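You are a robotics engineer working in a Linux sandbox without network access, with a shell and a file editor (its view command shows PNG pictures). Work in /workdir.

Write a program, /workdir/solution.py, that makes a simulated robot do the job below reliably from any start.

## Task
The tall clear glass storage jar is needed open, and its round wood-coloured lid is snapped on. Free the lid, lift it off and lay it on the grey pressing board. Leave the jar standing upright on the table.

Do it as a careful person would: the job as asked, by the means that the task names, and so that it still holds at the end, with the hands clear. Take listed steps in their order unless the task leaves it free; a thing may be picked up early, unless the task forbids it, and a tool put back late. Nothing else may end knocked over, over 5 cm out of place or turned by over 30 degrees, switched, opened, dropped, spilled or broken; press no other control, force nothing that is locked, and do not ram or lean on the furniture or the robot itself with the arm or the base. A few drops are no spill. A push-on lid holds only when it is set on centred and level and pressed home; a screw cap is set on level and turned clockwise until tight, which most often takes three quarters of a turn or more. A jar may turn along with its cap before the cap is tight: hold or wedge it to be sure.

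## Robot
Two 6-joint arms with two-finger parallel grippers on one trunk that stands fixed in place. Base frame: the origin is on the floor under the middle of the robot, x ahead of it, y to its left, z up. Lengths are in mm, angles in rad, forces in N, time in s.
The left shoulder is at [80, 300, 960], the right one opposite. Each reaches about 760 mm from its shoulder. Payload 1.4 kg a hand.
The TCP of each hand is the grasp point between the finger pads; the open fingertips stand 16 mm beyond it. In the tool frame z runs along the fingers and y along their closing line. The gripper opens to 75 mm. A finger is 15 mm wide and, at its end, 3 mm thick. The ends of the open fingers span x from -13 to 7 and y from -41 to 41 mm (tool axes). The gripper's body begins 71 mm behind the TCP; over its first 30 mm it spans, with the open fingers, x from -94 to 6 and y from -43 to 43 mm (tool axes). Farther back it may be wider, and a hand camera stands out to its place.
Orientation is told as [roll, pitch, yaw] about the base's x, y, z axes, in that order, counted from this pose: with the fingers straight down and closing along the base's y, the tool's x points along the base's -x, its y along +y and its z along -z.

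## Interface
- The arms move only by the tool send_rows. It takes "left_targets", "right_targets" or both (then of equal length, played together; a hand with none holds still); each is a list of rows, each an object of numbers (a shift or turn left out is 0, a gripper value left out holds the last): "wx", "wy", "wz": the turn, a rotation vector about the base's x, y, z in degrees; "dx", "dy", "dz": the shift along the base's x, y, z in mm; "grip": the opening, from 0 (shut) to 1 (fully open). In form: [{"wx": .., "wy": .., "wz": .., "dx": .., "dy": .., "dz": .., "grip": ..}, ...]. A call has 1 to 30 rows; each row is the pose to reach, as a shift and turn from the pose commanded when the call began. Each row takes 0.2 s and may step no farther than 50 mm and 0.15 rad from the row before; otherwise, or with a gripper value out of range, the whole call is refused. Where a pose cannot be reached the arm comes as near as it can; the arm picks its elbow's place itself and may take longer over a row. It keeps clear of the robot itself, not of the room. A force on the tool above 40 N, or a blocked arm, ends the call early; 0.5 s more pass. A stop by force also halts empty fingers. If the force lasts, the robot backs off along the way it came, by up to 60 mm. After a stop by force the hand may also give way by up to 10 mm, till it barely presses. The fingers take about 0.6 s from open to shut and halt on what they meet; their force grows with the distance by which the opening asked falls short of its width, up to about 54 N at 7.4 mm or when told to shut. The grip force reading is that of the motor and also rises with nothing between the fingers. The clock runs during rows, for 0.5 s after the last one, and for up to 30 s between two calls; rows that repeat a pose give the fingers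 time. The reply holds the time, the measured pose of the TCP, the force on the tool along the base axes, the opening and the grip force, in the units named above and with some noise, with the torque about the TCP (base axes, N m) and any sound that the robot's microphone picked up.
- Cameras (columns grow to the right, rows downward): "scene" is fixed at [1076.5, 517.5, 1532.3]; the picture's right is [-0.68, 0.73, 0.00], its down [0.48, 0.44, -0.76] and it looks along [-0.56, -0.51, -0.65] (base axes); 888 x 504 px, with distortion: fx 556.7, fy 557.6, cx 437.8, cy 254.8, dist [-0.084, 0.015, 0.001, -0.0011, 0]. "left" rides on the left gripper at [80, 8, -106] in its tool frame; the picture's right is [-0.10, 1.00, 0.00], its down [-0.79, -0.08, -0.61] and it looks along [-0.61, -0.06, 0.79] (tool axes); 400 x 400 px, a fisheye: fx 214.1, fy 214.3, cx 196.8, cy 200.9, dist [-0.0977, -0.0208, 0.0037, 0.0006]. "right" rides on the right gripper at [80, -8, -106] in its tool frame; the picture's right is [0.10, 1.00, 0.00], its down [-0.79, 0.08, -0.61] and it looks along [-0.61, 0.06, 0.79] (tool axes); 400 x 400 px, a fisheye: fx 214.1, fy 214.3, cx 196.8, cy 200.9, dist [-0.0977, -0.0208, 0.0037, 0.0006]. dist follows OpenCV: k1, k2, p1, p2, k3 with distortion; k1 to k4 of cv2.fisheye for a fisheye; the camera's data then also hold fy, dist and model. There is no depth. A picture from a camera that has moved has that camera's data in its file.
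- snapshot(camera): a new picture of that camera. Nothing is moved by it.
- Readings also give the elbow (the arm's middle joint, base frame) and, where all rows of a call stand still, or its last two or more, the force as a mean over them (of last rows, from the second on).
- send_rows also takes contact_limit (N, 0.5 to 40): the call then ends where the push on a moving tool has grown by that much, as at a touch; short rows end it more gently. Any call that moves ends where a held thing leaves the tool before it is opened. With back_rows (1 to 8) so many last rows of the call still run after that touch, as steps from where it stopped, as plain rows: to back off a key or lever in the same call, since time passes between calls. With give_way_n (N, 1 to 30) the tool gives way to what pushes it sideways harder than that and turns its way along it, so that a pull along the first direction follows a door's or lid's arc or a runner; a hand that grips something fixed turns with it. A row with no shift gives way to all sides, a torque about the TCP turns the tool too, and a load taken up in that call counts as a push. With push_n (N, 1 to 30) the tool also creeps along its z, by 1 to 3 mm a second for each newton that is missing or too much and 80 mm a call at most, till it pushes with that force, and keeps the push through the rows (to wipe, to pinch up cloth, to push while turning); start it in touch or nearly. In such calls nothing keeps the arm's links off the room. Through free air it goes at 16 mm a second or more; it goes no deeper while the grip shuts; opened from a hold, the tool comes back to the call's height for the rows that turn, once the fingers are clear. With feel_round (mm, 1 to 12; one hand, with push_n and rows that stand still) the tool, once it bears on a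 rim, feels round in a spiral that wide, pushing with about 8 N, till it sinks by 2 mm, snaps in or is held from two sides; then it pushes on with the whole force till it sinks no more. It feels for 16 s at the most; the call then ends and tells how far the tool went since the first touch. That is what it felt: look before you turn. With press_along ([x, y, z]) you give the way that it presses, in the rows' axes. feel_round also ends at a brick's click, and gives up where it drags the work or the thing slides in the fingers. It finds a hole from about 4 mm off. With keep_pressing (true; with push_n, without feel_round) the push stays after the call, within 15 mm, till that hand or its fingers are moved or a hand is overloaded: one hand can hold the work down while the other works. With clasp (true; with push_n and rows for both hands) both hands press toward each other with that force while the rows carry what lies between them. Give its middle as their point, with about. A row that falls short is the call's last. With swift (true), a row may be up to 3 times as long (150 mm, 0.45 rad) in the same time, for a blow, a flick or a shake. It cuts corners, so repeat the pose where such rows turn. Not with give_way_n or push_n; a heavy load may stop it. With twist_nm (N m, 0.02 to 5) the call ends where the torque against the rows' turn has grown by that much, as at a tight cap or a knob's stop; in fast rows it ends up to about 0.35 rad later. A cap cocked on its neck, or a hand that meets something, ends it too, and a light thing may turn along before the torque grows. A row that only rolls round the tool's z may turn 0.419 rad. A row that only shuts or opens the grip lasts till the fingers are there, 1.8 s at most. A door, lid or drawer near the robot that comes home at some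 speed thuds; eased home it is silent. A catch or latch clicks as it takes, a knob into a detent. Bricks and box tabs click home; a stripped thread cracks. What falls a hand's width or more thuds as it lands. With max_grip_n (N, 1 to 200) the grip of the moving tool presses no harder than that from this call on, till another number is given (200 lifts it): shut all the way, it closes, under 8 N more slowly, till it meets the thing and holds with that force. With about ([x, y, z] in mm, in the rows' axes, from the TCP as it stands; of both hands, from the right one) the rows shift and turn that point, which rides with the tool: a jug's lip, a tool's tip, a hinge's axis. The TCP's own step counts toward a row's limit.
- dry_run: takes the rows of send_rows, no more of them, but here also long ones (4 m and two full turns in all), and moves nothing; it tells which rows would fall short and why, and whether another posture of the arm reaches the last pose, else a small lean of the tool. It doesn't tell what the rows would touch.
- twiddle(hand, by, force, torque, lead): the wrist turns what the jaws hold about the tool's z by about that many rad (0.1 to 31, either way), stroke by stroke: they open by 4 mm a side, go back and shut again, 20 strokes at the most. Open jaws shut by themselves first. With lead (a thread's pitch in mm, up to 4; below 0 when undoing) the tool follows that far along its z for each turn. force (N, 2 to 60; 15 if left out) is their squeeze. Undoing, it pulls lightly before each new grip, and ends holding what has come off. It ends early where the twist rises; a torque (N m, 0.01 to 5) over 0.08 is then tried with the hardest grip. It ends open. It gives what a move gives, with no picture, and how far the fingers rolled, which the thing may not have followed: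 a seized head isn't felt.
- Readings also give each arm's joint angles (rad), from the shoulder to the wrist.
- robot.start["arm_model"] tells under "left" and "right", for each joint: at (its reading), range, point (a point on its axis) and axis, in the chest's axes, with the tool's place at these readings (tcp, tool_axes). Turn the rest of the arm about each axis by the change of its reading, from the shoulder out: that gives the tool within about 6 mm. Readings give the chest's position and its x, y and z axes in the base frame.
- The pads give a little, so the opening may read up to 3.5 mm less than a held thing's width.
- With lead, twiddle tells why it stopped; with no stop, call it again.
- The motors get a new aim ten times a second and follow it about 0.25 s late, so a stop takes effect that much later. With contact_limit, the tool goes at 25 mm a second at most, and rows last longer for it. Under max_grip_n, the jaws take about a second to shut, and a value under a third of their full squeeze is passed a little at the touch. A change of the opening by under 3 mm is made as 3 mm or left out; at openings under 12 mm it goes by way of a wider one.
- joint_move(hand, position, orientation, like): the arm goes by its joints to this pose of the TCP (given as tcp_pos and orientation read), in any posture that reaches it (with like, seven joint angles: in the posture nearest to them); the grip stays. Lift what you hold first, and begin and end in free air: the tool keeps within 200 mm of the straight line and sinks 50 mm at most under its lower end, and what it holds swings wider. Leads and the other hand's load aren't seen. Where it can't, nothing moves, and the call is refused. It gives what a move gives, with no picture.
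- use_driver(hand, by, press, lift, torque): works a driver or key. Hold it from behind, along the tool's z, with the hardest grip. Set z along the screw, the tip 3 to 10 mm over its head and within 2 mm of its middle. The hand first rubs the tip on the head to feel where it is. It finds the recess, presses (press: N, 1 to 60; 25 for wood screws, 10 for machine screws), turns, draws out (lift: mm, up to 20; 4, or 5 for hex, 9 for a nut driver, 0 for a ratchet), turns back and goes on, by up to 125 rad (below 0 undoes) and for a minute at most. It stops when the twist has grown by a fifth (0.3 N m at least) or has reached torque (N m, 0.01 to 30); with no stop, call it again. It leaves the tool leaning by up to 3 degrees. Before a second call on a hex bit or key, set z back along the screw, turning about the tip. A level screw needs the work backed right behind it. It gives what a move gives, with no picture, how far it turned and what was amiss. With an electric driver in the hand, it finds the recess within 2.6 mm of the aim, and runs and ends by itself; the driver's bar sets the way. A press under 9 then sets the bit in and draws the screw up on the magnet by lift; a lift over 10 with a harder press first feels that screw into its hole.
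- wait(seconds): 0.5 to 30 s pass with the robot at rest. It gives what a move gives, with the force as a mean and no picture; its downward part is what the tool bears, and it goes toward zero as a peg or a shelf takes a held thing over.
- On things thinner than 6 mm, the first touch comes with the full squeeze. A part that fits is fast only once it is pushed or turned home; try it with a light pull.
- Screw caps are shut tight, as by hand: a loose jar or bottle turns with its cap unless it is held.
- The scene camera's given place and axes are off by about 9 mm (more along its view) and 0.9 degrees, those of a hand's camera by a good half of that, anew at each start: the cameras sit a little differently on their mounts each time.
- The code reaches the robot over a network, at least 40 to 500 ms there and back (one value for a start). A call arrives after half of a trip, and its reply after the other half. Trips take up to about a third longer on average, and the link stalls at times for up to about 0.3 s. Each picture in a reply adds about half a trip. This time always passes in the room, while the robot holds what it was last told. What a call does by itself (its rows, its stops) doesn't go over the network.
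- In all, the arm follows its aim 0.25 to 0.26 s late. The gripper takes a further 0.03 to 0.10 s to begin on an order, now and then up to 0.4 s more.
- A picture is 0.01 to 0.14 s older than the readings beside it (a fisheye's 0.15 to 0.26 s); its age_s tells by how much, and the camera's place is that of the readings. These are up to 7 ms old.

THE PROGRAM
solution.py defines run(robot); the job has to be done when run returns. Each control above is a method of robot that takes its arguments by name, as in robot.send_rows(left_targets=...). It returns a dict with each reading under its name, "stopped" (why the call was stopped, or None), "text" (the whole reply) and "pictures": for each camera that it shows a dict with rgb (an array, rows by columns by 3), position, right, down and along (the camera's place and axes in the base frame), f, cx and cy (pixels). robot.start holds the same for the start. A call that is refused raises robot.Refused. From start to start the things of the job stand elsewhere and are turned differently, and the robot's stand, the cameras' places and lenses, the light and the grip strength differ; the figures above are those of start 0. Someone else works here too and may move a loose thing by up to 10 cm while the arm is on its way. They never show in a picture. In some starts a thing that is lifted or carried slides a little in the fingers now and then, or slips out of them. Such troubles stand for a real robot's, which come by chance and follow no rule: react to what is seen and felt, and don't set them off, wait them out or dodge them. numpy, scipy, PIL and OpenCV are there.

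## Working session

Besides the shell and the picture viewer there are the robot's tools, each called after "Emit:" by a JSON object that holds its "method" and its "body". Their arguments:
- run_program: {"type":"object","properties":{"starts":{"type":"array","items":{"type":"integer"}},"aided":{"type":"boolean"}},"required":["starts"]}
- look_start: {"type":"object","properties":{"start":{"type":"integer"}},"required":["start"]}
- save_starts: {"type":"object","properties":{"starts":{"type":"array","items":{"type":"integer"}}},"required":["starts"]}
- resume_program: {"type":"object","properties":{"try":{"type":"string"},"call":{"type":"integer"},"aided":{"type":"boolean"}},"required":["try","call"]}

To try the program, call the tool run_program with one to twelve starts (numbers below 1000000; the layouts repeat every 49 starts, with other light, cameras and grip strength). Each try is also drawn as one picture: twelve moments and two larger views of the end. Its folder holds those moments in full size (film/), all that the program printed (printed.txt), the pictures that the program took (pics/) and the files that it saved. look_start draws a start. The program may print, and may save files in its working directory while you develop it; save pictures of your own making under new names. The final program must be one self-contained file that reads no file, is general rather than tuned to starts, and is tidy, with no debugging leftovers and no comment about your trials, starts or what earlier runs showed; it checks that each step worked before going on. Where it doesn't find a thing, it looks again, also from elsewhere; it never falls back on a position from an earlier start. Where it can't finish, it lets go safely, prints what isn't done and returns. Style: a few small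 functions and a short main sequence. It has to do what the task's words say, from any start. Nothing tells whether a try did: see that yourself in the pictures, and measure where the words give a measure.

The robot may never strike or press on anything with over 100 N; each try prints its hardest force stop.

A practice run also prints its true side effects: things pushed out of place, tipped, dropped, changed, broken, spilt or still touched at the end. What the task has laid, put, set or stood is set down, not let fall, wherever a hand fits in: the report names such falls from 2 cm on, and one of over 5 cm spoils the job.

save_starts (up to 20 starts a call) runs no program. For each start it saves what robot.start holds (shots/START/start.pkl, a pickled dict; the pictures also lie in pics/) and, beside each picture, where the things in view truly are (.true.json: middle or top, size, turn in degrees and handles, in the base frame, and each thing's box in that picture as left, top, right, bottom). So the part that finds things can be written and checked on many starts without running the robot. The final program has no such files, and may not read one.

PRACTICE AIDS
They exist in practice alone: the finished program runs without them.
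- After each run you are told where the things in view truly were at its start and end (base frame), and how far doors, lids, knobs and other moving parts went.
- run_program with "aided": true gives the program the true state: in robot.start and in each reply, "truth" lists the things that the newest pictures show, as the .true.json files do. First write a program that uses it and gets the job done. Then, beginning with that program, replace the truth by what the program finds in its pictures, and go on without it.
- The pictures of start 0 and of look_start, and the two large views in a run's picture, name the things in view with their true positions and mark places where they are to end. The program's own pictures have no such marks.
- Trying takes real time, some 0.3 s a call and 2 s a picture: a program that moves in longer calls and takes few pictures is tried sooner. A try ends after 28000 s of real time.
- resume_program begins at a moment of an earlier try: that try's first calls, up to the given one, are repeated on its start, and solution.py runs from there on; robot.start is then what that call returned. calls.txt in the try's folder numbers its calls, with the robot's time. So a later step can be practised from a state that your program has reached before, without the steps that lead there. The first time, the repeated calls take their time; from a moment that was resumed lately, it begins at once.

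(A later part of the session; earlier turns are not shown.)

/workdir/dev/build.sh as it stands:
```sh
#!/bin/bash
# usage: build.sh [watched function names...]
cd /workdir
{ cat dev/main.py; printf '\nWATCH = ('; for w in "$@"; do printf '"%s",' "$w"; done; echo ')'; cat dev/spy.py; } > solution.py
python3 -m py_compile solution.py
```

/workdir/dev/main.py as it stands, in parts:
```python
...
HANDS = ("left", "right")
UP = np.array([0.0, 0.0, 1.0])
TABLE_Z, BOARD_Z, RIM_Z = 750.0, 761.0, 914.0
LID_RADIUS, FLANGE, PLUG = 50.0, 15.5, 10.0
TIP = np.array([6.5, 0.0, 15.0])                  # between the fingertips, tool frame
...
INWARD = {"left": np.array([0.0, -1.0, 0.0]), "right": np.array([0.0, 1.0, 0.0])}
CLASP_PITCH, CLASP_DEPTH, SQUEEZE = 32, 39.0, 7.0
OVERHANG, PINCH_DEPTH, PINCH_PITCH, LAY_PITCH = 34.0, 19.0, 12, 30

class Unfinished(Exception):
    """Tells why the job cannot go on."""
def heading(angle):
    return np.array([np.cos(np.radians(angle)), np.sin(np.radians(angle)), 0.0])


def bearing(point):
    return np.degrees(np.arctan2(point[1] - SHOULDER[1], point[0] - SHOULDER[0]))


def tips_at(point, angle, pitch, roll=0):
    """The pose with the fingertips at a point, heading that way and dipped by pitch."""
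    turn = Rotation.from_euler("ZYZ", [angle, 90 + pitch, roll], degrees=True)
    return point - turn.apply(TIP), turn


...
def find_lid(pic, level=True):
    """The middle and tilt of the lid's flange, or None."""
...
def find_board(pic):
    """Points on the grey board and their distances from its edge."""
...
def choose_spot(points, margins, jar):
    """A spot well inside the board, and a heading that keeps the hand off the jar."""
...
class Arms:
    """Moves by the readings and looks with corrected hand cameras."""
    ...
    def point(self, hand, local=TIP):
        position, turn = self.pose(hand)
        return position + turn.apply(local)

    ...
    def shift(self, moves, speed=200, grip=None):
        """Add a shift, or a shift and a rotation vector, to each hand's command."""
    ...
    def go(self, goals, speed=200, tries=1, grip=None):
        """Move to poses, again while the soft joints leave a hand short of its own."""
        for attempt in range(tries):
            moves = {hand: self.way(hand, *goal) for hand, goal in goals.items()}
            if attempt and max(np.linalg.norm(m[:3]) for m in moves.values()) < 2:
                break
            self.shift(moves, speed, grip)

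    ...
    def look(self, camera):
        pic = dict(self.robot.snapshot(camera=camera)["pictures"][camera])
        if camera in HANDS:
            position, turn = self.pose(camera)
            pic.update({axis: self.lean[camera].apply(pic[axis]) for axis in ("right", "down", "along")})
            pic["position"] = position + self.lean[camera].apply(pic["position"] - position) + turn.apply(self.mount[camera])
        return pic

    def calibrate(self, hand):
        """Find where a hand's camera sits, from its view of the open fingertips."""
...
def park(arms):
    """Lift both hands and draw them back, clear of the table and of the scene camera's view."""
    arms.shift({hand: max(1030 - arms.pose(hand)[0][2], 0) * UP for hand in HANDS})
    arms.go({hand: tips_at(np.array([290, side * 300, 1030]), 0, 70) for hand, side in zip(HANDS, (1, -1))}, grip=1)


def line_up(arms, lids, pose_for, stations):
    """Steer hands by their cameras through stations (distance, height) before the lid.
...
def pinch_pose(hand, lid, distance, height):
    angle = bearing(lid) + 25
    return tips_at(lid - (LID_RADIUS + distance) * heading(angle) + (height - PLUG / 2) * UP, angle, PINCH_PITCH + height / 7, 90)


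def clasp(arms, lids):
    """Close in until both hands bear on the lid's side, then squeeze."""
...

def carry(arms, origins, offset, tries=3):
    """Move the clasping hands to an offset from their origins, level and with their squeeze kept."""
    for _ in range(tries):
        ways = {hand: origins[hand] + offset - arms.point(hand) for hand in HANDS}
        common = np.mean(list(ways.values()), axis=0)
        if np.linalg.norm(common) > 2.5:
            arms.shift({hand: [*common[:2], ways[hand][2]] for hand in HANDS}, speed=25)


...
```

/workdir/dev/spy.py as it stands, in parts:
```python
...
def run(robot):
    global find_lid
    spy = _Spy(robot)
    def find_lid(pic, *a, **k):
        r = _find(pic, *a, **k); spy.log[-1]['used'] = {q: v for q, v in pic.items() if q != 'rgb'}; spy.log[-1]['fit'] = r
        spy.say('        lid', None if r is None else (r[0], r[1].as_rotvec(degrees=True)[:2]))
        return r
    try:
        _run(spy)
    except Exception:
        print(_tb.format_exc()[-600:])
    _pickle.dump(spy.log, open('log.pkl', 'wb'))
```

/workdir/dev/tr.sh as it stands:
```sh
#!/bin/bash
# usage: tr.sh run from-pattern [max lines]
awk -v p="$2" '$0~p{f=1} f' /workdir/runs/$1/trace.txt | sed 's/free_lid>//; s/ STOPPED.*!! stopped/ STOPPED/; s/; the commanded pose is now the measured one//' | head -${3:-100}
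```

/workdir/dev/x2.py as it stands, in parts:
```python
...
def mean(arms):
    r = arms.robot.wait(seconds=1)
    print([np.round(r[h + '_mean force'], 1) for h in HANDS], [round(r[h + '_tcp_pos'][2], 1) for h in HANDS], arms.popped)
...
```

```bash
cd /workdir; dev/tr.sh 019_start6 '>clasp t' 70 | cut -c1-230
```

```text
25 clasp t28 | l d[-10.7 -23.4 9.6] p[427.3 45.7 931.5] F[-2 12 3] T[0 15 -10] w75 | r d[-10 24.2 10.6] p[428.3 -31.3 929.6] F[-4 -13 3] T[-3 -6 -1] w75 => gla[443 7 833] t1 lid[445 8 918] t1
27 carry t30 | l d[0 0 7] p[427.3 45.6 931.9] F[-3 13 0] T[-11 -12 -11] w75 | r d[0 0 7] p[428.4 -31.2 930.5] F[-3 -12 0] T[6 -6 10] w75 => gla[443 7 833] t1 lid[445 8 918] t1
29 carry t32 | l d[-0 0 7.2] p[426.9 45.7 933.6] F[-2 12 -2] T[-8 -14 -2] w75 | r d[-0 0 6.8] p[427.8 -31.4 931.7] F[-4 -13 -1] T[7 -16 8] w75 !! heard: pop => gla[442 7 833] t1 lid[445 8 919] t1
31 carry t34 | l d[0.6 0 18.1] p[426.1 46.2 944.8] F[0 9 -4] T[-4 -6 -8] w75 | r d[0.6 0 18 ] p[427.2 -31.3 942.6] F[-1 -10 -3] T[0 -5 6] w75 => gla[441 7 832] t0 lid[444 8 929] t2
33 carry t36 | l d[1.5 -0.3 7 ] p[426.6 46.2 950.3] F[-1 10 -4] T[0 -6 2] w75 | r d[1.5 -0.3 7.3] p[427.5 -31.3 948 ] F[-1 -10 -4] T[8 -8 3] w75 => gla[441 7 832] t0 lid[444 8 934] t3
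35 carry t38 | l d[-10 1.2 1.5] p[423.9 46.8 960.8] F[4 10 0] T[3 -11 -10] w75 | r d[-10 1.2 1.9] p[424.6 -30.5 958.7] F[5 -9 0] T[5 -4 14] w75 => gla[441 7 832] t0 lid[442 9 946] t1
37 carry t40 | l d[-18.8 2.1 -9.1] p[400.4 49.1 948.8] F[4 10 -1] T[-1 -1 -3] w75 | r d[-18.8 2.1 -8.9] p[401.6 -28.2 946.7] F[4 -8 0] T[1 3 6] w75 => gla[441 7 832] t0 lid[418 11 933] t2
39 carry t42 | l d[-6.5 1.3 3 ] p[395.2 50.1 952.3] F[4 10 0] T[-3 -4 -7] w75 | r d[-6.5 1.3 3.2] p[396.4 -27.3 950.5] F[3 -10 0] T[4 -3 13] w75 => gla[441 7 832] t0 lid[413 12 937] t2
41 carry t44 | l d[-1.4 0.4 -10.5] p[391.6 50.9 944.2] F[3 10 0] T[3 2 -2] w75 | r d[-1.4 0.4 -10.6] p[392.6 -26.6 942.9] F[2 -11 1] T[-5 2 11] w75 => gla[441 7 832] t0 lid[409 13 929] t2
43 carry t45 | l d[2.3 -0.4 -2.4] p[391.7 51 943.8] F[1 10 2] T[4 8 -1] w75 | r d[2.3 -0.4 -3 ] p[392.8 -26.7 942.5] F[-2 -10 3] T[-13 3 -3] w75 => gla[441 7 832] t0 lid[409 13 929] t2
45 carry t47 | l d[2.1 -0.4 -2 ] p[393.7 50.3 942.2] F[-1 11 2] T[4 6 -1] w75 | r d[2.1 -0.4 -2.6] p[394.7 -27.1 940 ] F[-1 -10 3] T[-9 14 -5] w75 => gla[441 7 832] t0 lid[411 12 927] t2
47 unclasp t50 | l d[10.2 32.6 -23.8] p[395.5 52.5 940.5] F[-1 2 0] T[-8 2 -6] w75 | r d[10.2 -32.8 -22.6] p[396.4 -29.5 938.5] F[-4 -2 0] T[6 -9 9] w75 => gla[441 7 832] t0 lid[413 12 927] t1
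49 unclasp t52 | l d[-3.1 28.2 10 ] p[394.3 75 949.7] F[3 -2 0] T[2 2 4] w75 | r d[-3.1 -28.2 10 ] p[397.4 -51.5 948.2] F[3 1 0] T[-1 0 -8] w75 => gla[441 7 832] t0 lid[412 12 927] t0
51 free_lid t54 | l d[0 0 100] p[392.4 76.5 1042.9] F[-1 0 -2] T[1 -3 5] w75 | r d[0 0 100] p[393.9 -55 1041.7] F[-4 0 -4] T[0 -5 -10] w75
52 park t55 | l d[0 0 0] p[392.4 76.5 1043.1] F[0 0 -2] T[-1 -8 4] w75 | r d[0 0 0] p[393.8 -54.7 1042.1] F[0 0 -2] T[2 -6 -4] w75
53 park>go t58 | l d[-101.4 223.5 3.2] p[290.2 298.3 1051.4] F[-1 -1 -3] T[0 -6 -5] w75 | r d[-102.8 -245.3 4.2] p[289.8 -296.1 1053.2] F[-2 0 -4] T[3 -4 6] w75
54 SNAP scene gla[441 7 832] t0 lid[412 12 927] t0
55 take_lid>line_up>go t63 | l d[11.4 -265.2 -29.2] p[301.8 37.2 1027.4] F[0 0 0] T[6 2 5] w75
56 take_lid>line_up SNAP left gla[441 7 832] t0 lid[412 12 927] t0
        lid (array([407.6,  12. , 932.3]), array([0.8, 2.6]))
57 take_lid>line_up>go t65 | l d[21.6 -10.5 -91.7] p[323.5 22.5 934.8] F[-1 0 3] T[8 8 0] w75
58 take_lid>line_up>go t67 | l d[-0.1 4.2 0.9] p[323.1 26 933.6] F[0 -1 1] T[1 8 -2] w75
59 take_lid>line_up>go t68 | l d[0.3 0.7 2.1] p[322.7 28.1 931.3] F[0 0 -3] T[-6 1 -3] w75
60 take_lid>line_up SNAP left gla[441 7 832] t0 lid[412 12 927] t0
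        lid (array([408.8,  11.1, 934.3]), array([-0., -0.]))
61 take_lid>line_up>go t69 | l d[-2.3 -0.6 1.1] p[321.9 27.1 935.3] F[0 -2 -1] T[5 2 -5] w75
62 take_lid>line_up>go t71 | l d[-1.5 0.4 -2.9] p[320.9 28.7 933.4] F[1 0 1] T[8 -3 -8] w75
63 take_lid>line_up SNAP left gla[441 7 832] t0 lid[412 12 927] t0
        lid (array([408.5,   9. , 934.1]), array([ 0., -0.]))
64 take_lid>go t73 | l d[41.8 -14.3 -1.2] p[359.3 16.4 932.7] F[-2 2 1] T[2 -2 5] w75 => gla[441 7 832] t0 lid[412 12 927] t0
66 take_lid>go t75 | l d[3.4 -2 -0.5] p[363.3 14.9 932.7] F[-2 2 1] T[-1 2 6] w75 => gla[441 7 832] t0 lid[412 12 927] t0
68 take_lid t77 | l d[0 0 0] p[364 13.4 934.4] F[-1 2 2] T[-3 2 0] w25 => gla[441 7 832] t0 lid[414 12 927] t3
70 take_lid t79 | l d[0 0 70] p[363.9 15.6 994.3] F[0 1 -3] T[0 -3 3] w25 => gla[441 7 832] t0 lid[413 13 984] t6
72 lay_lid>go t83 | l d[281.6 189.5 14.2] p[643.8 202.2 1014.7] F[-5 1 -1] T[-2 -5 2] w25 => gla[441 7 832] t0 lid[687 203 990] t24
74 lay_lid>go t86 | l d[1.7 2.9 -161.2] p[646.7 203.1 856.6] F[-2 -1 2] T[1 11 5] w25 => gla[441 7 832] t0 lid[690 204 832] t24
76 lay_lid>touch_down t88 | l d[-0 -0 -7] p[647.3 203 849.4] F[0 0 2] T[-2 9 8] w25 => gla[441 7 832] t0 lid[690 204 825] t24
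78 lay_lid>touch_down t90 | l d[-0 -0 -7] p[645.9 203.7 841.4] F[0 0 1] T[-1 13 4] w25 => gla[441 7 832] t0 lid[689 205 817] t25
80 lay_lid>touch_down t91 | l d[-0 -0 -7] p[646 203.7 834.1] F[0 0 2] T[-1 8 7] w25 => gla[441 7 832] t0 lid[689 205 810] t25
82 lay_lid>touch_down t93 | l d[-0 -0 -7] p[645.9 203.7 828.6] F[0 -1 2] T[1 10 7] w25 => gla[441 7 832] t0 lid[689 205 804] t25
84 lay_lid>touch_down t95 | l d[-0 -0 -7] p[645.7 204.1 821.2] F[-1 0 2] T[-2 13 3] w25 => gla[441 7 832] t0 lid[689 205 797] t25
86 lay_lid>touch_down t97 | l d[-0 -0 -7] p[646 204.3 815.5] F[-3 0 4] T[2 13 7] w25 => gla[441 7 832] t0 lid[689 205 792] t25
88 lay_lid>touch_down t98 | l d[-0 -0 -7] p[647.9 203.9 813.9] F[-4 1 3] T[-4 8 5] w25 => gla[441 7 832] t0 lid[692 205 791] t24
90 lay_lid>touch_down t100 | l d[-0 -0 -7] p[651.4 203 812.2] F[-5 1 4] T[-6 -3 1] w25 => gla[441 7 832] t0 lid[696 204 790] t23
92 lay_lid t103 | l d[0 0 0] p[651.4 201.7 813 ] F[0 0 0] T[0 -1 1] w53 => gla[441 7 832] t0 lid[692 204 785] t14
94 lay_lid>touch_down t104 | l d[-0 -0 -7] p[647.4 203.7 797 ] F[-6 2 3] T[-1 1 1] w53 => gla[441 7 832] t0 lid[688 205 776] t2
96 lay_lid>touch_down t106 | l d[-0 -0 -7] p[651 203.3 796.7] F[-4 1 5] T[1 2 1] w53 => gla[441 7 832] t0 lid[692 204 776] t2
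98 lay_lid>touch_down t108 | l d[-0 -0 -7] p[654.3 202.7 795.9] F[-8 2 7] T[1 14 4] w53 => gla[441 7 832] t0 lid[697 204 776] t2
100 lay_lid>touch_down t110 | l d[-0 -0 -7] p[657.6 202.1 795.8] F[-4 1 5] T[-5 6 0] w53 => gla[441 7 832] t0 lid[701 203 776] t2
102 lay_lid t111 | l d[0 0 12] p[657.3 202.3 797 ] F[2 -1 -1] T[-2 -4 9] w53 => gla[441 7 832] t0 lid[701 204 774] t0
104 lay_lid t114 | l d[-54.4 8.2 -0 ] p[605.5 211.5 796.3] F[4 0 -1] T[0 -1 -8] w53 => gla[441 7 832] t0 lid[700 204 775] t0
106 park t116 | l d[0 0 233.7] p[593.8 213.8 1009.2] F[0 2 -2] T[1 -2 -3] w53 | r d[0 0 0] p[290.6 -296.8 1054.2] F[0 0 -1] T[3 -3 3] w75
107 park>go t120 | l d[-302.8 86.2 37.1] p[292.3 299.1 1052 ] F[0 0 0] T[6 -5 -2] w75 | r d[0.4 -3.2 -7.9] p[291.2 -301.5 1046.5] F[1 1 1] T[-8 4 -3] w75
108 SNAP scene gla[441 7 832] t0
        lid (array([712.2, 216.3, 788.9]), array([ 0., -0.]))
```

View /workdir/runs/019_start6/film.png

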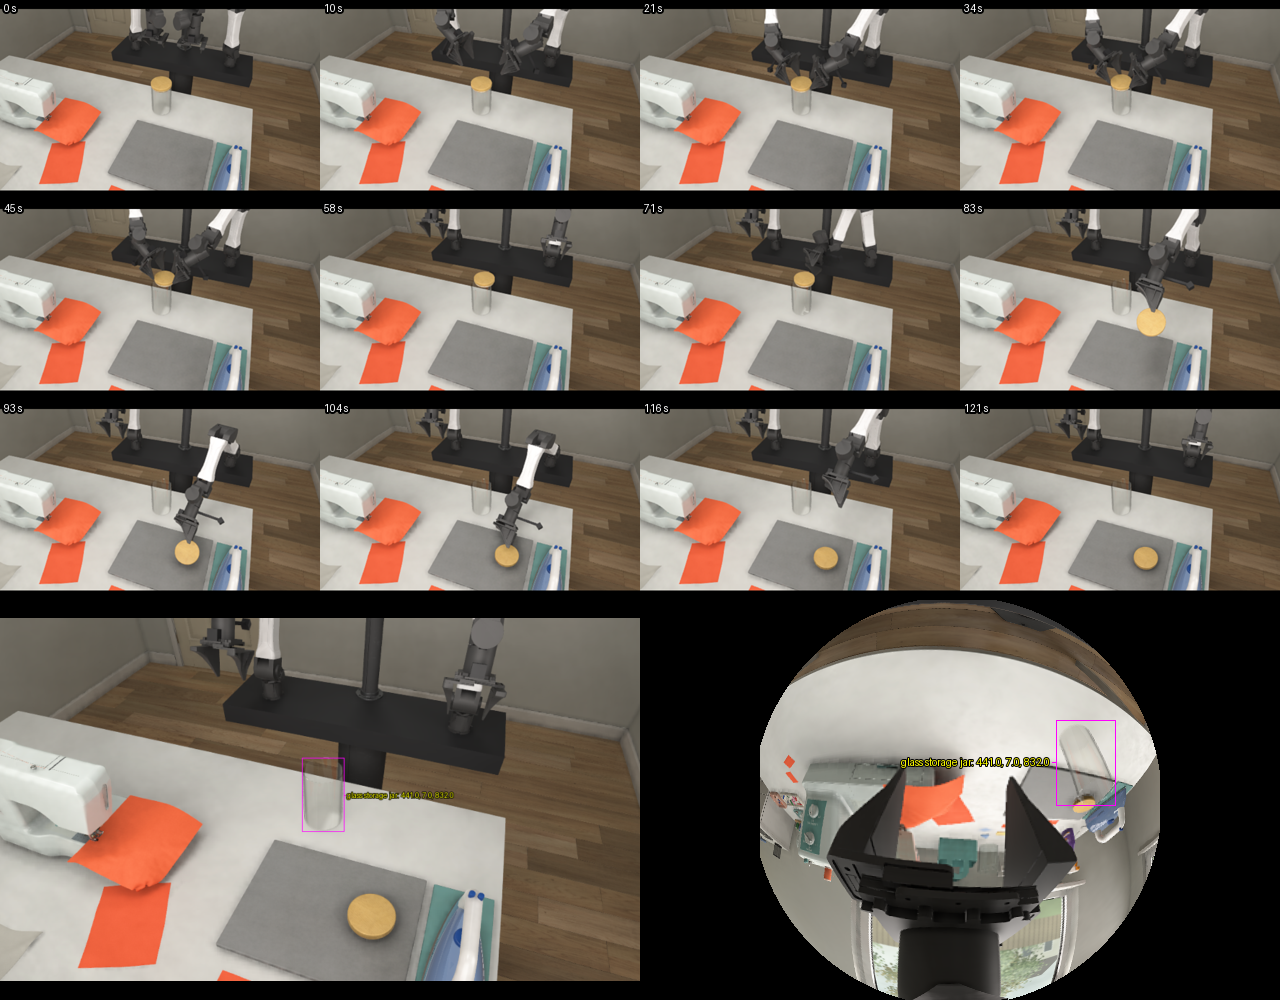

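```bash
cd /workdir; cat > dev/brief.py <<'E'
import sys,re,glob
# compact trace: call, function, positions, forces and the truth
run=sys.argv[1]; pat=sys.argv[2] if len(sys.argv)>2 else '.'
for f in sorted(glob.glob(f'/workdir/runs/{run}*/trace.txt')):
    print('==',f.split('/')[-2]); last=False
    for l in open(f):
        l=l.strip()
        if l.startswith('lid'):
            if last: print('     ',re.sub(r'array|[() ]|(?<=\d)\.(?!\d)','',l))
            continue
        last=bool(re.search(pat,l))
        if not last: continue
        l=re.sub(r' T\[[^\]]*\]| t\d+(?= \|)| w75|; the commanded.*?one| STOPPED.*(?= !! stopped)|free_lid>|heard: ','',l)
        l=re.sub(r'-?\d+\.\d+',lambda m:str(int(round(float(m.group())))),l)
        print(l.replace(' ]',']').replace('| l ','L').replace('| r ','R').replace('] ',']'))
E
python3 dev/brief.py 019_start46 'clasp t|carry|take_lid t|lay_lid'; python3 dev/brief.py 019_start5 'clasp t|carry|take_lid t|lay_lid'
```

```text
== 019_start46
22 clasp Ld[-17 -33 10]p[538 -78 921]F[-7 13 1]Rd[-14 31 4]p[531 -159 933]F[-8 -11 -1]=> gla[550 -120 833]t1 lid[552 -120 918]t1
24 carry Ld[0 0 7]p[537 -79 922]F[-8 14 -1]Rd[0 0 7]p[531 -160 933]F[-5 -10 -2]=> gla[550 -121 833]t1 lid[552 -120 918]t1
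26 carry Ld[1 0 7]p[536 -78 924]F[-6 14 -1]Rd[1 0 7]p[531 -159 936]F[-1 -9 -2]!! pop => gla[549 -121 833]t1 lid[551 -120 920]t1
28 carry Ld[1 0 18]p[536 -78 936]F[-4 12 -1]Rd[1 0 17]p[531 -159 947]F[0 -9 -2]=> gla[547 -121 832]t0 lid[551 -120 931]t2
30 carry Ld[1 0 5]p[537 -78 940]F[-4 12 -1]Rd[1 0 6]p[532 -160 952]F[0 -9 -4]=> gla[547 -121 832]t0 lid[552 -120 935]t2
32 carry Ld[-10 3 1]p[530 -76 942]F[13 4 3]Rd[-10 3 1]p[525 -157 954]F[5 -10 -2]=> gla[547 -121 832]t0 lid[546 -117 938]t2
34 carry Ld[-15 4 -1]p[515 -72 939]F[7 7 2]Rd[-15 4 -1]p[510 -153 952]F[5 -11 -2]=> gla[547 -121 832]t0 lid[530 -114 935]t2
36 carry Ld[-10 4 2]p[504 -68 941]F[5 8 1]Rd[-10 4 1]p[499 -150 954]F[6 -12 -2]=> gla[547 -121 832]t0 lid[519 -111 936]t2
38 carry Ld[1 0 -10]p[504 -68 935]F[5 8 2]Rd[1 0 -11]p[498 -149 948]F[2 -11 -1]=> gla[547 -121 832]t0 lid[519 -110 931]t2
40 carry Ld[1 -1 -4]p[504 -68 934]F[0 11 2]Rd[1 -1 -5]p[499 -149 948]F[2 -10 1]=> gla[547 -121 832]t0 lid[520 -110 931]t2
42 carry Ld[0 -1 -3]p[505 -68 933]F[1 11 2]Rd[0 -1 -5]p[500 -150 946]F[1 -10 1]=> gla[547 -121 832]t0 lid[520 -110 929]t2
44 unclasp Ld[20 43 -21]p[507 -65 930]F[-5 5 0]Rd[15 -40 -19]p[501 -153 941]F[-4 -1 -1]=> gla[547 -121 832]t0 lid[521 -110 927]t1
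46 unclasp Ld[-3 28 10]p[504 -45 933]F[5 -4 0]Rd[-3 -28 10]p[494 -175 942]F[0 0 -3]=> gla[547 -121 832]t0 lid[519 -111 927]t0
62 take_lid Ld[0 0 0]p[487 -104 928]F[-2 0 2]w25 => gla[547 -121 832]t0 lid[522 -112 928]t9
64 take_lid Ld[0 0 70]p[485 -102 974]F[3 -4 -4]w25 => gla[547 -121 832]t0 lid[521 -109 970]t12
66 lay_lid>go Ld[176 340 35]p[661 237 1021]F[-5 0 -2]w25 => gla[547 -121 832]t0 lid[695 240 1008]t27
68 lay_lid>go Ld[0 0 -167]p[663 237 857]F[-1 0 1]w25 => gla[547 -121 832]t0 lid[697 240 846]t27
70 lay_lid>touch_down Ld[-0 -0 -7]p[663 237 851]F[-1 0 1]w25 => gla[547 -121 832]t0 lid[697 240 839]t27
72 lay_lid>touch_down Ld[-0 -0 -7]p[662 237 844]F[1 1 1]w25 => gla[547 -121 832]t0 lid[697 240 832]t27
74 lay_lid>touch_down Ld[-0 -0 -7]p[662 238 838]F[0 0 2]w25 => gla[547 -121 832]t0 lid[697 240 826]t27
76 lay_lid>touch_down Ld[-0 -0 -7]p[662 237 830]F[0 0 1]w25 => gla[547 -121 832]t0 lid[696 241 819]t27
78 lay_lid>touch_down Ld[-0 -0 -7]p[662 237 823]F[0 0 1]w25 => gla[547 -121 832]t0 lid[696 241 811]t27
80 lay_lid>touch_down Ld[-0 -0 -7]p[661 238 815]F[2 -1 1]w25 => gla[547 -121 832]t0 lid[696 241 804]t28
82 lay_lid>touch_down Ld[-0 -0 -7]p[661 237 807]F[0 0 2]w25 => gla[547 -121 832]t0 lid[695 241 796]t28
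84 lay_lid>touch_down Ld[-0 -0 -7]p[662 237 804]F[-4 1 2]w25 => gla[547 -121 832]t0 lid[696 241 793]t27
86 lay_lid>touch_down Ld[-0 -0 -7]p[664 237 802]F[-3 1 4]w25 => gla[547 -121 832]t0 lid[699 241 792]t26
88 lay_lid Ld[0 0 0]p[663 237 798]F[-3 1 2]w52 => gla[547 -121 832]t0 lid[693 241 785]t14
90 lay_lid>touch_down Ld[-0 -0 -7]p[660 238 786]F[-3 1 2]w52 => gla[547 -121 832]t0 lid[690 242 779]t6
92 lay_lid>touch_down Ld[-0 -0 -7]p[662 237 784]F[-2 1 3]w52 => gla[547 -121 832]t0 lid[693 241 778]t5
94 lay_lid>touch_down Ld[-0 -0 -7]p[667 237 784]F[-4 2 4]w52 => gla[547 -121 832]t0 lid[698 241 778]t4
96 lay_lid>touch_down Ld[-0 -0 -7]p[669 236 783]F[-5 1 4]w52 => gla[547 -121 832]t0 lid[701 240 778]t4
98 lay_lid Ld[0 0 12]p[669 237 784]F[2 -1 -1]w52 => gla[547 -121 832]t0 lid[701 240 778]t4
100 lay_lid Ld[-55 5 -0]p[612 243 779]F[1 0 -1]w52 => gla[547 -121 832]t0 lid[700 241 775]t0
== 019_start5
26 clasp Ld[-15 -33 3]p[556 149 941]F[0 9 1]Rd[-18 33 8]p[557 73 936]F[-6 -11 3]=> gla[577 113 832]t1 lid[578 113 918]t1
28 carry Ld[0 0 7]p[556 150 942]F[-2 10 -4]Rd[0 0 7]p[557 74 936]F[-5 -11 2]=> gla[577 113 832]t1 lid[578 113 918]t1
30 carry Ld[-0 0 7]p[555 150 942]F[0 9 -4]Rd[-0 0 7]p[556 73 937]F[-7 -12 -1]=> gla[576 113 832]t1 lid[577 113 917]t1
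32 carry Ld[1 0 7]p[555 149 948]F[0 9 -4]Rd[1 0 7]p[556 73 943]F[-6 -12 -1]!! pop => gla[576 113 832]t0 lid[577 113 923]t1
34 carry Ld[1 0 13]p[557 149 961]F[1 9 -4]Rd[1 0 14]p[558 73 956]F[-5 -11 0]=> gla[576 113 832]t0 lid[579 113 936]t1
36 carry Ld[-12 -1 0]p[546 150 960]F[6 9 -1]Rd[-12 -1 0]p[547 74 952]F[5 -7 2]=> gla[576 113 832]t0 lid[569 114 933]t3
38 carry Ld[-13 -2 0]p[534 145 964]F[6 8 0]Rd[-13 -2 4]p[534 70 949]F[6 -5 0]=> gla[576 113 832]t0 lid[556 110 933]t8
40 carry Ld[-12 2 -3]p[526 139 980]F[4 9 4]Rd[-12 2 7]p[526 70 947]F[9 -4 0]=> gla[576 113 832]t0 lid[548 109 942]t22
42 carry Ld[-3 5 -30]p[524 141 968]F[2 9 5]Rd[-3 5 -1]p[525 68 945]F[6 -7 -1]=> gla[574 111 833]t1 lid[548 107 937]t14
44 carry Ld[-3 5 -17]p[522 148 945]F[-1 8 4]Rd[-3 5 1]p[522 72 945]F[4 -8 0]=> gla[574 113 832]t0 lid[545 110 927]t0
46 carry Ld[0 0 6]p[522 148 945]F[-2 8 1]Rd[0 0 2]p[522 72 946]F[0 -9 -3]=> gla[574 113 832]t0 lid[545 110 927]t1
48 carry Ld[0 0 5]p[521 148 945]F[-2 9 0]Rd[0 0 1]p[522 73 947]F[0 -9 -2]=> gla[574 113 832]t0 lid[544 111 928]t2
50 unclasp Ld[25 35 -1]p[522 153 944]F[-1 1 0]Rd[20 -46 -51]p[522 70 943]F[-5 -3 0]=> gla[574 113 832]t0 lid[544 112 927]t0
52 unclasp Ld[-3 28 10]p[514 174 944]F[0 -2 -3]Rd[-3 -28 10]p[518 48 945]F[4 2 1]=> gla[574 113 832]t0 lid[542 111 927]t0
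67 take_lid Ld[0 0 0]p[486 96 944]F[-2 1 1]w25 => gla[574 113 832]t0 lid[546 111 927]t2
69 take_lid Ld[0 0 70]p[485 97 997]F[0 0 -3]w25 => gla[574 113 832]t0 lid[544 112 977]t5
71 lay_lid>go Ld[242 161 11]p[727 258 1018]F[-8 0 -2]w25 => gla[574 113 832]t0 lid[776 249 975]t23
73 lay_lid>go Ld[-0 -1 -164]p[729 256 858]F[1 0 1]w25 => gla[574 113 832]t0 lid[777 249 816]t23
75 lay_lid>touch_down Ld[-0 -0 -7]p[728 256 851]F[2 1 1]w25 => gla[574 113 832]t0 lid[777 249 808]t24
77 lay_lid>touch_down Ld[-0 -0 -7]p[728 256 844]F[-1 0 1]w25 => gla[574 113 832]t0 lid[776 249 801]t24
79 lay_lid>touch_down Ld[-0 -0 -7]p[728 256 835]F[-3 0 2]w25 => gla[574 113 832]t0 lid[776 249 792]t24
81 lay_lid>touch_down Ld[-0 -0 -7]p[729 256 833]F[-3 0 2]w25 => gla[574 113 832]t0 lid[778 248 791]t23
83 lay_lid>touch_down Ld[-0 -0 -7]p[731 256 831]F[-6 2 3]w25 => gla[574 113 832]t0 lid[781 248 790]t22
85 lay_lid Ld[0 0 0]p[732 256 831]F[-4 2 3]w52 => gla[574 113 832]t0 lid[777 250 785]t14
87 lay_lid>touch_down Ld[-0 -0 -7]p[728 256 816]F[-5 0 1]w52 => gla[574 113 832]t0 lid[774 250 776]t2
89 lay_lid>touch_down Ld[-0 -0 -7]p[730 255 815]F[-6 0 3]w52 => gla[574 113 832]t0 lid[776 249 776]t2
91 lay_lid>touch_down Ld[-0 -0 -7]p[733 255 815]F[-6 0 4]w52 => gla[574 113 832]t0 lid[780 248 776]t2
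93 lay_lid>touch_down Ld[-0 -0 -7]p[735 255 815]F[-6 1 4]w52 => gla[574 113 832]t0 lid[783 248 776]t2
95 lay_lid Ld[0 0 12]p[735 255 816]F[1 0 0]w52 => gla[574 113 832]t0 lid[783 248 776]t2
97 lay_lid Ld[-50 23 -0]p[688 273 816]F[6 0 -1]w52 => gla[574 113 832]t0 lid[782 248 775]t0
```

```bash
cd /workdir; cat > dev/att.py <<'E'
import pickle,numpy as np,sys
np.set_printoptions(precision=1,suppress=True,linewidth=220)
from scipy.spatial.transform import Rotation as R
log=pickle.load(open(f'/workdir/runs/{sys.argv[1]}/log.pkl','rb'))
for i in range(int(sys.argv[2]),int(sys.argv[3])):
    r=log[i]
    if r['call']!='send_rows': continue
    s=f'{i}'
    for h in ('left','right'):
        t=R.from_euler('xyz',r[h+'_orientation'])*R.from_euler('y',np.pi)
        e=t.as_euler('ZYZ',degrees=True)-[0,90,0]
        tips=sorted([r[h+'_tcp_pos']+t.apply([6.5,sd*37.5,15]) for sd in (-1,1)],key=lambda p:p[0])
        s+=f' | {e.round().astype(int)} rear{tips[0].round().astype(int)} front{tips[1].round().astype(int)} T{(np.array(r[h+"_ft_torque"])*100).round().astype(int)}'
        if len(sys.argv)>4: s+=str((np.array(r[h+'_joint angles'])[[0,1,3,4,5,6]]*1000).astype(int))
    print(' '.join(s.split()))
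E
python3 dev/att.py 019_start5 25 46 j; python3 dev/att.py 019_start6 24 42
```

```text
25 | [-65 29 7] rear[525 130 924] front[595 157 932] T[-7 0 -2][ 84 513 1604 291 702 -831] | [69 31 0] rear[525 92 922] front[596 65 923] T[1 5 6][ 517 833 1101 309 993 -417]
26 | [-65 29 7] rear[526 127 924] front[595 154 932] T[-5 7 4][ 89 513 1606 283 705 -822] | [70 31 0] rear[525 95 923] front[595 69 923] T[-4 1 5][ 522 840 1091 311 991 -414]
28 | [-65 29 7] rear[526 127 925] front[595 154 933] T[-14 -14 -1][ 89 511 1606 284 705 -822] | [70 32 0] rear[525 95 923] front[595 69 923] T[-4 -4 3][ 522 843 1080 323 993 -414]
30 | [-65 29 7] rear[525 127 925] front[594 154 933] T[ -9 -15 -1][ 93 511 1595 305 716 -822] | [70 32 0] rear[524 95 924] front[595 69 924] T[ 5 -17 7][ 522 843 1077 328 993 -414]
32 | [-65 29 6] rear[525 127 931] front[595 154 938] T[-10 -10 0][ 93 511 1569 339 716 -822] | [70 32 0] rear[524 95 929] front[595 69 929] T[ 5 -3 12][ 522 843 1051 358 993 -414]
34 | [-65 29 7] rear[527 127 944] front[596 154 952] T[ 2 -8 -2][ 93 503 1527 387 716 -822] | [70 32 0] rear[526 95 943] front[596 69 942] T[ 1 -3 14][ 522 848 984 426 998 -414]
36 | [-65 30 7] rear[516 128 944] front[586 155 951] T[ 2 1 10][ 94 466 1581 377 724 -824] | [70 32 1] rear[515 96 939] front[586 70 938] T[ 9 -3 0][ 531 812 1063 386 1000 -398]
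38 | [-65 29 6] rear[504 122 948] front[573 150 955] T[12 8 31][ 108 414 1648 344 728 -801] | [70 33 2] rear[502 92 936] front[572 65 935] T[ 2 -4 -7][ 541 756 1161 356 1018 -391]
40 | [-65 27 9] rear[496 117 962] front[566 144 973] T[14 -1 41][ 117 349 1707 290 712 -794] | [69 35 2] rear[494 92 934] front[563 64 933] T[ 4 8 -22][ 557 726 1210 346 1054 -374]
42 | [-65 25 10] rear[495 119 949] front[565 145 962] T[-10 0 18][ 105 349 1789 173 681 -801] | [68 35 1] rear[493 91 932] front[563 62 931] T[-11 7 -17][ 560 721 1220 346 1072 -380]
44 | [-65 26 10] rear[492 125 927] front[562 152 938] T[-5 1 28][ 93 370 1841 124 684 -808] | [68 36 1] rear[490 94 932] front[559 65 931] T[-10 1 -19][ 571 721 1220 347 1086 -372]
24 | [-68 31 2] rear[396 26 917] front[466 53 918] T[ 0 -13 6] | [68 32 -1] rear[396 -11 915] front[466 -38 916] T[ 1 10 8]
25 | [-68 30 2] rear[396 23 917] front[466 50 919] T[ 0 15 -10] | [69 32 -1] rear[397 -9 916] front[467 -36 916] T[-3 -6 -1]
27 | [-68 31 2] rear[396 23 918] front[466 50 920] T[-11 -12 -11] | [69 33 -1] rear[397 -9 917] front[467 -36 917] T[ 6 -6 10]
29 | [-68 31 1] rear[396 23 920] front[465 51 921] T[ -8 -14 -2] | [69 33 0] rear[396 -9 918] front[466 -37 918] T[ 7 -16 8]
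31 | [-68 32 0] rear[395 24 931] front[464 51 931] T[-4 -6 -8] | [69 34 1] rear[395 -10 929] front[465 -37 928] T[ 0 -5 6]
33 | [-69 33 0] rear[395 24 937] front[465 51 937] T[ 0 -6 2] | [69 34 1] rear[395 -10 935] front[465 -37 934] T[ 8 -8 3]
35 | [-68 32 1] rear[393 24 947] front[462 52 948] T[ 3 -11 -10] | [69 33 0] rear[393 -9 945] front[463 -36 945] T[ 5 -4 14]
37 | [-69 33 0] rear[369 27 935] front[439 54 935] T[-1 -1 -3] | [69 34 1] rear[370 -6 933] front[440 -34 932] T[1 3 6]
39 | [-68 32 0] rear[364 28 939] front[434 55 939] T[-3 -4 -7] | [69 34 0] rear[365 -6 937] front[435 -33 937] T[ 4 -3 13]
41 | [-68 32 0] rear[360 29 931] front[430 56 931] T[ 3 2 -2] | [69 34 0] rear[361 -5 929] front[431 -32 929] T[-5 2 11]
```

```bash
cd /workdir; cp dev/main.py dev/main_v2.py; python3 - <<'E'
s=open('dev/main.py').read()
a=s.index('def carry(')
s=s[:a]+'''def carry(arms, origins, offset, tries=1):
    """Move the clasping hands to an offset from their origins, level and with all four fingers bearing."""
    for _ in range(tries):
        ways = {hand: origins[hand] + offset - arms.point(hand) for hand in HANDS}
        common = np.mean(list(ways.values()), axis=0)
        spread = (arms.reading["left_ft_torque"][2] - arms.reading["right_ft_torque"][2]) / 2
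        tighten = np.clip(15 * spread, 0, 4)        # this torque grows as the rear fingers lose their load
        if np.linalg.norm(common) > 2.5:
            arms.shift({hand: [*common[:2], ways[hand][2]] + tighten * INWARD[hand] for hand in HANDS}, speed=25)


def pull(arms, origins):
    """Lift the clasped lid until its seal has let go."""
    for _ in range(8):
        rise = np.mean([arms.point(hand)[2] - origins[hand][2] for hand in HANDS])
        if arms.popped or rise > PLUG:
            break
        carry(arms, origins, (rise + 7) * UP)
    return arms.popped


def unclasp(arms):
    arms.shift({hand: -arms.strain[hand] for hand in HANDS}, speed=25)
    arms.shift({hand: [-3, 0, 5] - 30 * INWARD[hand] for hand in HANDS}, speed=40)


def free_lid(arms, lid):
    """Pull the lid free and set it on the rim, overhanging. Returns where it then lies, or None."""
    lids = line_up(arms, dict.fromkeys(HANDS, lid), clasp_pose, [(47, 85), (22, 0)])
    if not lids:
        return None
    aside = -OVERHANG * heading(bearing(lid) + PINCH_SWING)
    if clasp(arms, lids):
        origins = {hand: arms.point(hand) for hand in HANDS}
        if pull(arms, origins):
            carry(arms, origins, (PLUG + 10) * UP, tries=3)
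            for share in np.linspace(0.2, 1, 5):
                carry(arms, origins, (PLUG + 10) * UP + share * aside)
            carry(arms, origins, PLUG * UP + aside, tries=4)
    unclasp(arms)
    seen = {hand: find_lid(arms.look(hand)) for hand in HANDS}
    moves = [seen[hand][0] - lids[hand] for hand in HANDS if seen[hand]]
    if moves and abs(np.mean(moves, axis=0)[2] - PLUG) < 5 and np.mean(moves, axis=0) @ aside > 20 * OVERHANG:
        return np.mean(list(lids.values()), axis=0) + np.mean(moves, axis=0)
    return None


def holding(arms):
    return 15 < arms.reading["left_gripper_width"] < 35


def take_lid(arms, lid):
    """Pinch the overhanging lid by its faces and lift it off."""
    lids = line_up(arms, {"left": lid}, pinch_pose, [(45, 90), (25, 0)])
    if not lids:
        return False
    arms.go({"left": pinch_pose("left", lids["left"], -PINCH_DEPTH, 0)}, speed=40, tries=2)
    arms.shift({"left": 0 * UP}, grip=0)
    arms.shift({"left": 70 * UP}, speed=70)
    return holding(arms)


def touch_down(arms, local):
    """Lower the left hand until a point that rides with it rests on something."""
    start = arms.point("left", local)[2]
    for step in range(1, 16):
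        arms.shift({"left": -7 * UP}, speed=35)
        if arms.point("left", local)[2] - (start - 7 * step) > 9:
            return True
    return False


def lay_lid(arms, spot, angle):
    """Rest the lid's far edge on the board, let its near edge down on the lower finger and draw that out."""
    tips = spot - (LID_RADIUS - PINCH_DEPTH) * heading(angle)
    for height in (240, 85):
        arms.go({"left": tips_at(tips + height * UP, angle, LAY_PITCH, 90)}, speed=120)
        if not holding(arms):
            return
    touch_down(arms, TIP + [0, -12, 2 * LID_RADIUS - PINCH_DEPTH])
    arms.shift({"left": 0 * UP}, grip=0.7)
    touch_down(arms, TIP + [0, -29, 0])
    arms.shift({"left": 12 * UP})
    arms.shift({"left": -55 * heading(angle)}, speed=40)


def locate(arms):
    """Where the lid is, at the height of the jar's rim or of the board, and whether it lies on the board."""
    pic = arms.look("scene")
    found = find_lid(pic)
    if not found:
        raise Unfinished("the lid is not in sight")
    ray = found[0] - pic["position"]
    height = RIM_Z + FLANGE / 2 if found[0][2] > 870 else BOARD_Z + PLUG + FLANGE / 2
    lid = pic["position"] + ray * (height - pic["position"][2]) / ray[2]
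    points, margins = find_board(pic)
    return lid, height < RIM_Z and margins[np.linalg.norm(points - lid, axis=1).argmin()] > LID_RADIUS - 10


def run(robot):
    arms = Arms(robot)
    park(arms)
    for hand in HANDS:
        arms.calibrate(hand)
    for _ in range(5):
        jar, done = locate(arms)
        if done:
            print("The lid lies on the board.")
            return
        if jar[2] < RIM_Z:
            raise Unfinished("the lid lies on the table")
        lid = free_lid(arms, jar)
        park(arms)
        if lid is not None:
            board = find_board(arms.look("scene"))
            if take_lid(arms, lid):
                lay_lid(arms, *choose_spot(*board, lid + OVERHANG * heading(bearing(lid) + PINCH_SWING)))
            park(arms)
'''
s=s.replace('OVERHANG, PINCH_DEPTH, PINCH_PITCH, LAY_PITCH = 34.0, 19.0, 12, 30','OVERHANG, PINCH_DEPTH, PINCH_SWING, PINCH_PITCH, LAY_PITCH = 36.0, 19.0, 25, 12, 30').replace('angle = bearing(lid) + 25','angle = bearing(lid) + PINCH_SWING')
open('dev/main.py','w').write(s)
s=open('dev/spy.py').read()
s=s.replace("print(_tb.format_exc()[-600:])","print(_tb.format_exc()[-160:])")
open('dev/spy.py','w').write(s)
E
dev/build.sh clasp carry unclasp take_lid lay_lid 'lay_lid>go'
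```

```text
(no output)
```

Emit:
{"method": "run_program", "body": {"starts": [0,1,2,3,4,5,7,8], "aided": true}}

```text
start 0: the program ran to its end; ended at 92 s after 105 calls; force stops 0; side effects: none; picture: runs/020_start0/film.png
truly, at the start (base frame, mm): glass storage jar middle [469.0, -134.0, 832.0], turned 67.0 degrees; pressing board top [803.0, 134.0, 761.0], turned 82.0 degrees; lid middle [469.0, -134.0, 917.0], turned 67.0 degrees
truly, at the end (base frame, mm): glass storage jar middle [471.0, -134.0, 832.0], turned 68.0 degrees; pressing board top [803.0, 134.0, 761.0], turned 82.0 degrees
truly, parts that move: accessory drawer slides from 0 (shut) to 56 (open) mm: 0 at the start, 0 to 0 on the way, 0 at the end; spray bottle trigger turns from 0 (shut) to 20 (open) degrees: -0 at the start, -0 to -0 on the way, -0 at the end
The lid lies on the board.

start 1: the program ran to its end; ended at 97 s after 98 calls; force stops 0; side effects: none; picture: runs/020_start1/film.png
truly, at the start (base frame, mm): glass storage jar middle [421.0, -18.0, 832.0], turned -84.0 degrees; pressing board top [777.0, 113.0, 761.0], turned -89.0 degrees; lid middle [421.0, -18.0, 917.0], turned -84.0 degrees
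truly, at the end (base frame, mm): glass storage jar middle [422.0, -18.0, 832.0], turned -83.0 degrees; pressing board top [777.0, 113.0, 761.0], turned -88.0 degrees
truly, parts that move: iron heat dial turns from 0 (shut) to 270 (open) degrees: 0 at the start, 0 to 0 on the way, 0 at the end; spray bottle trigger turns from 0 (shut) to 20 (open) degrees: -0 at the start, -0 to -0 on the way, -0 at the end
The lid lies on the board.

start 2: the program ran to its end; ended at 94 s after 103 calls; force stops 0; side effects: none; picture: runs/020_start2/film.png
truly, at the start (base frame, mm): glass storage jar middle [469.0, 110.0, 832.0], turned -10.0 degrees; pressing board top [754.0, 145.0, 761.0], turned -86.0 degrees; lid middle [469.0, 110.0, 917.0], turned -10.0 degrees; accessory drawer middle [686.0, -417.0, 778.0], slid to 0.0 (shut 0.0, open 56.0); upper basket panel middle [764.0, -306.0, 822.0], its own corners [[646.0, -209.0, 789.0], [652.0, -413.0, 833.0], [885.0, -404.0, 839.0], [857.0, -258.0, 762.0]], 89% lying open; reverse button middle [762.0, -437.0, 968.0], slid to -0.0 (shut 0.0, open 2.0); start and stop button middle [767.0, -440.0, 936.0], slid to -0.0 (shut 0.0, open 2.0); needle up and down button middle [759.0, -437.0, 989.0], slid to -0.0 (shut 0.0, open 2.0); presser foot middle [805.0, -399.0, 852.0], slid to 1.0 (shut 0.0, open 9.0); speed slider middle [753.0, -494.0, 1004.0], slid to 0.0 (shut 0.0, open 42.0)
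truly, at the end (base frame, mm): glass storage jar middle [470.0, 109.0, 832.0], turned -8.0 degrees; pressing board top [754.0, 145.0, 761.0], turned -86.0 degrees
truly, parts that move: accessory drawer slides from 0 (shut) to 56 (open) mm: 0 at the start, 0 to 0 on the way, 0 at the end; reverse button slides from 0 (shut) to 2 (open) mm: -0 at the start, -0 to -0 on the way, -0 at the end; start and stop button slides from 0 (shut) to 2 (open) mm: -0 at the start, -0 to -0 on the way, -0 at the end; needle up and down button slides from 0 (shut) to 2 (open) mm: -0 at the start, -0 to -0 on the way, -0 at the end; presser foot slides from 0 (shut) to 9 (open) mm: 1 at the start, 1 to 1 on the way, 1 at the end; speed slider slides from 0 (shut) to 42 (open) mm: 0 at the start, 0 to 0 on the way, 0 at the end; iron heat dial turns from 0 (shut) to 270 (open) degrees: 0 at the start, 0 to 0 on the way, 0 at the end; spray bottle trigger turns from 0 (shut) to 20 (open) degrees: -0 at the start, -0 to -0 on the way, -0 at the end
un(spy)
    ~~~~^^^^^
  File "solution.py", line 381, in run
    raise Unfinished("the lid lies on the table")
<run_path>.Unfinished: the lid lies on the table

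start 3: the program ran to its end; ended at 95 s after 100 calls; force stops 0; side effects: none; picture: runs/020_start3/film.png
truly, at the start (base frame, mm): glass storage jar middle [517.0, 28.0, 832.0], turned -18.0 degrees; pressing board top [792.0, 94.0, 761.0], turned -84.0 degrees; lid middle [517.0, 28.0, 917.0], turned -18.0 degrees
truly, at the end (base frame, mm): glass storage jar middle [519.0, 28.0, 832.0], turned -18.0 degrees; pressing board top [792.0, 94.0, 761.0], turned -84.0 degrees
truly, parts that move: iron heat dial turns from 0 (shut) to 270 (open) degrees: 0 at the start, 0 to 0 on the way, 0 at the end; spray bottle trigger turns from 0 (shut) to 20 (open) degrees: -0 at the start, -0 to -0 on the way, -0 at the end
The lid lies on the board.

start 4: the program ran to its end; ended at 119 s after 104 calls; force stops 0; side effects: none; picture: runs/020_start4/film.png
truly, at the start (base frame, mm): glass storage jar middle [392.0, 7.0, 832.0], turned 94.0 degrees; pressing board top [760.0, 160.0, 761.0], turned -90.0 degrees; lid middle [392.0, 7.0, 917.0], turned 94.0 degrees
truly, at the end (base frame, mm): glass storage jar middle [391.0, 6.0, 832.0], turned 95.0 degrees; pressing board top [760.0, 160.0, 761.0], turned -90.0 degrees
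truly, parts that move: iron heat dial turns from 0 (shut) to 270 (open) degrees: 0 at the start, 0 to 0 on the way, 0 at the end; spray bottle trigger turns from 0 (shut) to 20 (open) degrees: -0 at the start, -0 to -0 on the way, -0 at the end
The lid lies on the board.

start 5: the program ran to its end; ended at 119 s after 96 calls; force stops 0; side effects: none; picture: runs/020_start5/film.png
truly, at the start (base frame, mm): glass storage jar middle [575.0, 111.0, 832.0], turned 61.0 degrees; pressing board top [810.0, 160.0, 761.0], turned -90.0 degrees; lid middle [575.0, 111.0, 917.0], turned 61.0 degrees
truly, at the end (base frame, mm): glass storage jar middle [576.0, 111.0, 832.0], turned 60.0 degrees; pressing board top [810.0, 160.0, 761.0], turned -90.0 degrees
truly, parts that move: iron heat dial turns from 0 (shut) to 270 (open) degrees: 0 at the start, 0 to 0 on the way, 0 at the end; spray bottle trigger turns from 0 (shut) to 20 (open) degrees: -0 at the start, -0 to -0 on the way, -0 at the end
The lid lies on the board.

start 7: the program ran to its end; ended at 97 s after 106 calls; force stops 0; side effects: none; picture: runs/020_start7/film.png
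truly, at the start (base frame, mm): glass storage jar middle [424.0, -30.0, 832.0], turned -117.0 degrees; pressing board top [740.0, 100.0, 761.0], turned 100.0 degrees; lid middle [424.0, -30.0, 917.0], turned -117.0 degrees
truly, at the end (base frame, mm): glass storage jar middle [424.0, -31.0, 832.0], turned -116.0 degrees; pressing board top [740.0, 100.0, 761.0], turned 100.0 degrees
truly, parts that move: iron heat dial turns from 0 (shut) to 270 (open) degrees: 0 at the start, 0 to 0 on the way, 0 at the end; spray bottle trigger turns from 0 (shut) to 20 (open) degrees: -0 at the start, -0 to -0 on the way, -0 at the end
The lid lies on the board.

start 8: the program ran to its end; ended at 105 s after 103 calls; force stops 0; side effects: none; picture: runs/020_start8/film.png
truly, at the start (base frame, mm): glass storage jar middle [460.0, 24.0, 832.0], turned -111.0 degrees; pressing board top [761.0, 180.0, 761.0], turned 70.0 degrees; lid middle [460.0, 24.0, 917.0], turned -111.0 degrees
truly, at the end (base frame, mm): glass storage jar middle [461.0, 24.0, 832.0], turned -112.0 degrees; pressing board top [761.0, 180.0, 761.0], turned 70.0 degrees
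truly, parts that move: iron heat dial turns from 0 (shut) to 270 (open) degrees: 0 at the start, 0 to 0 on the way, 0 at the end
The lid lies on the board.
```

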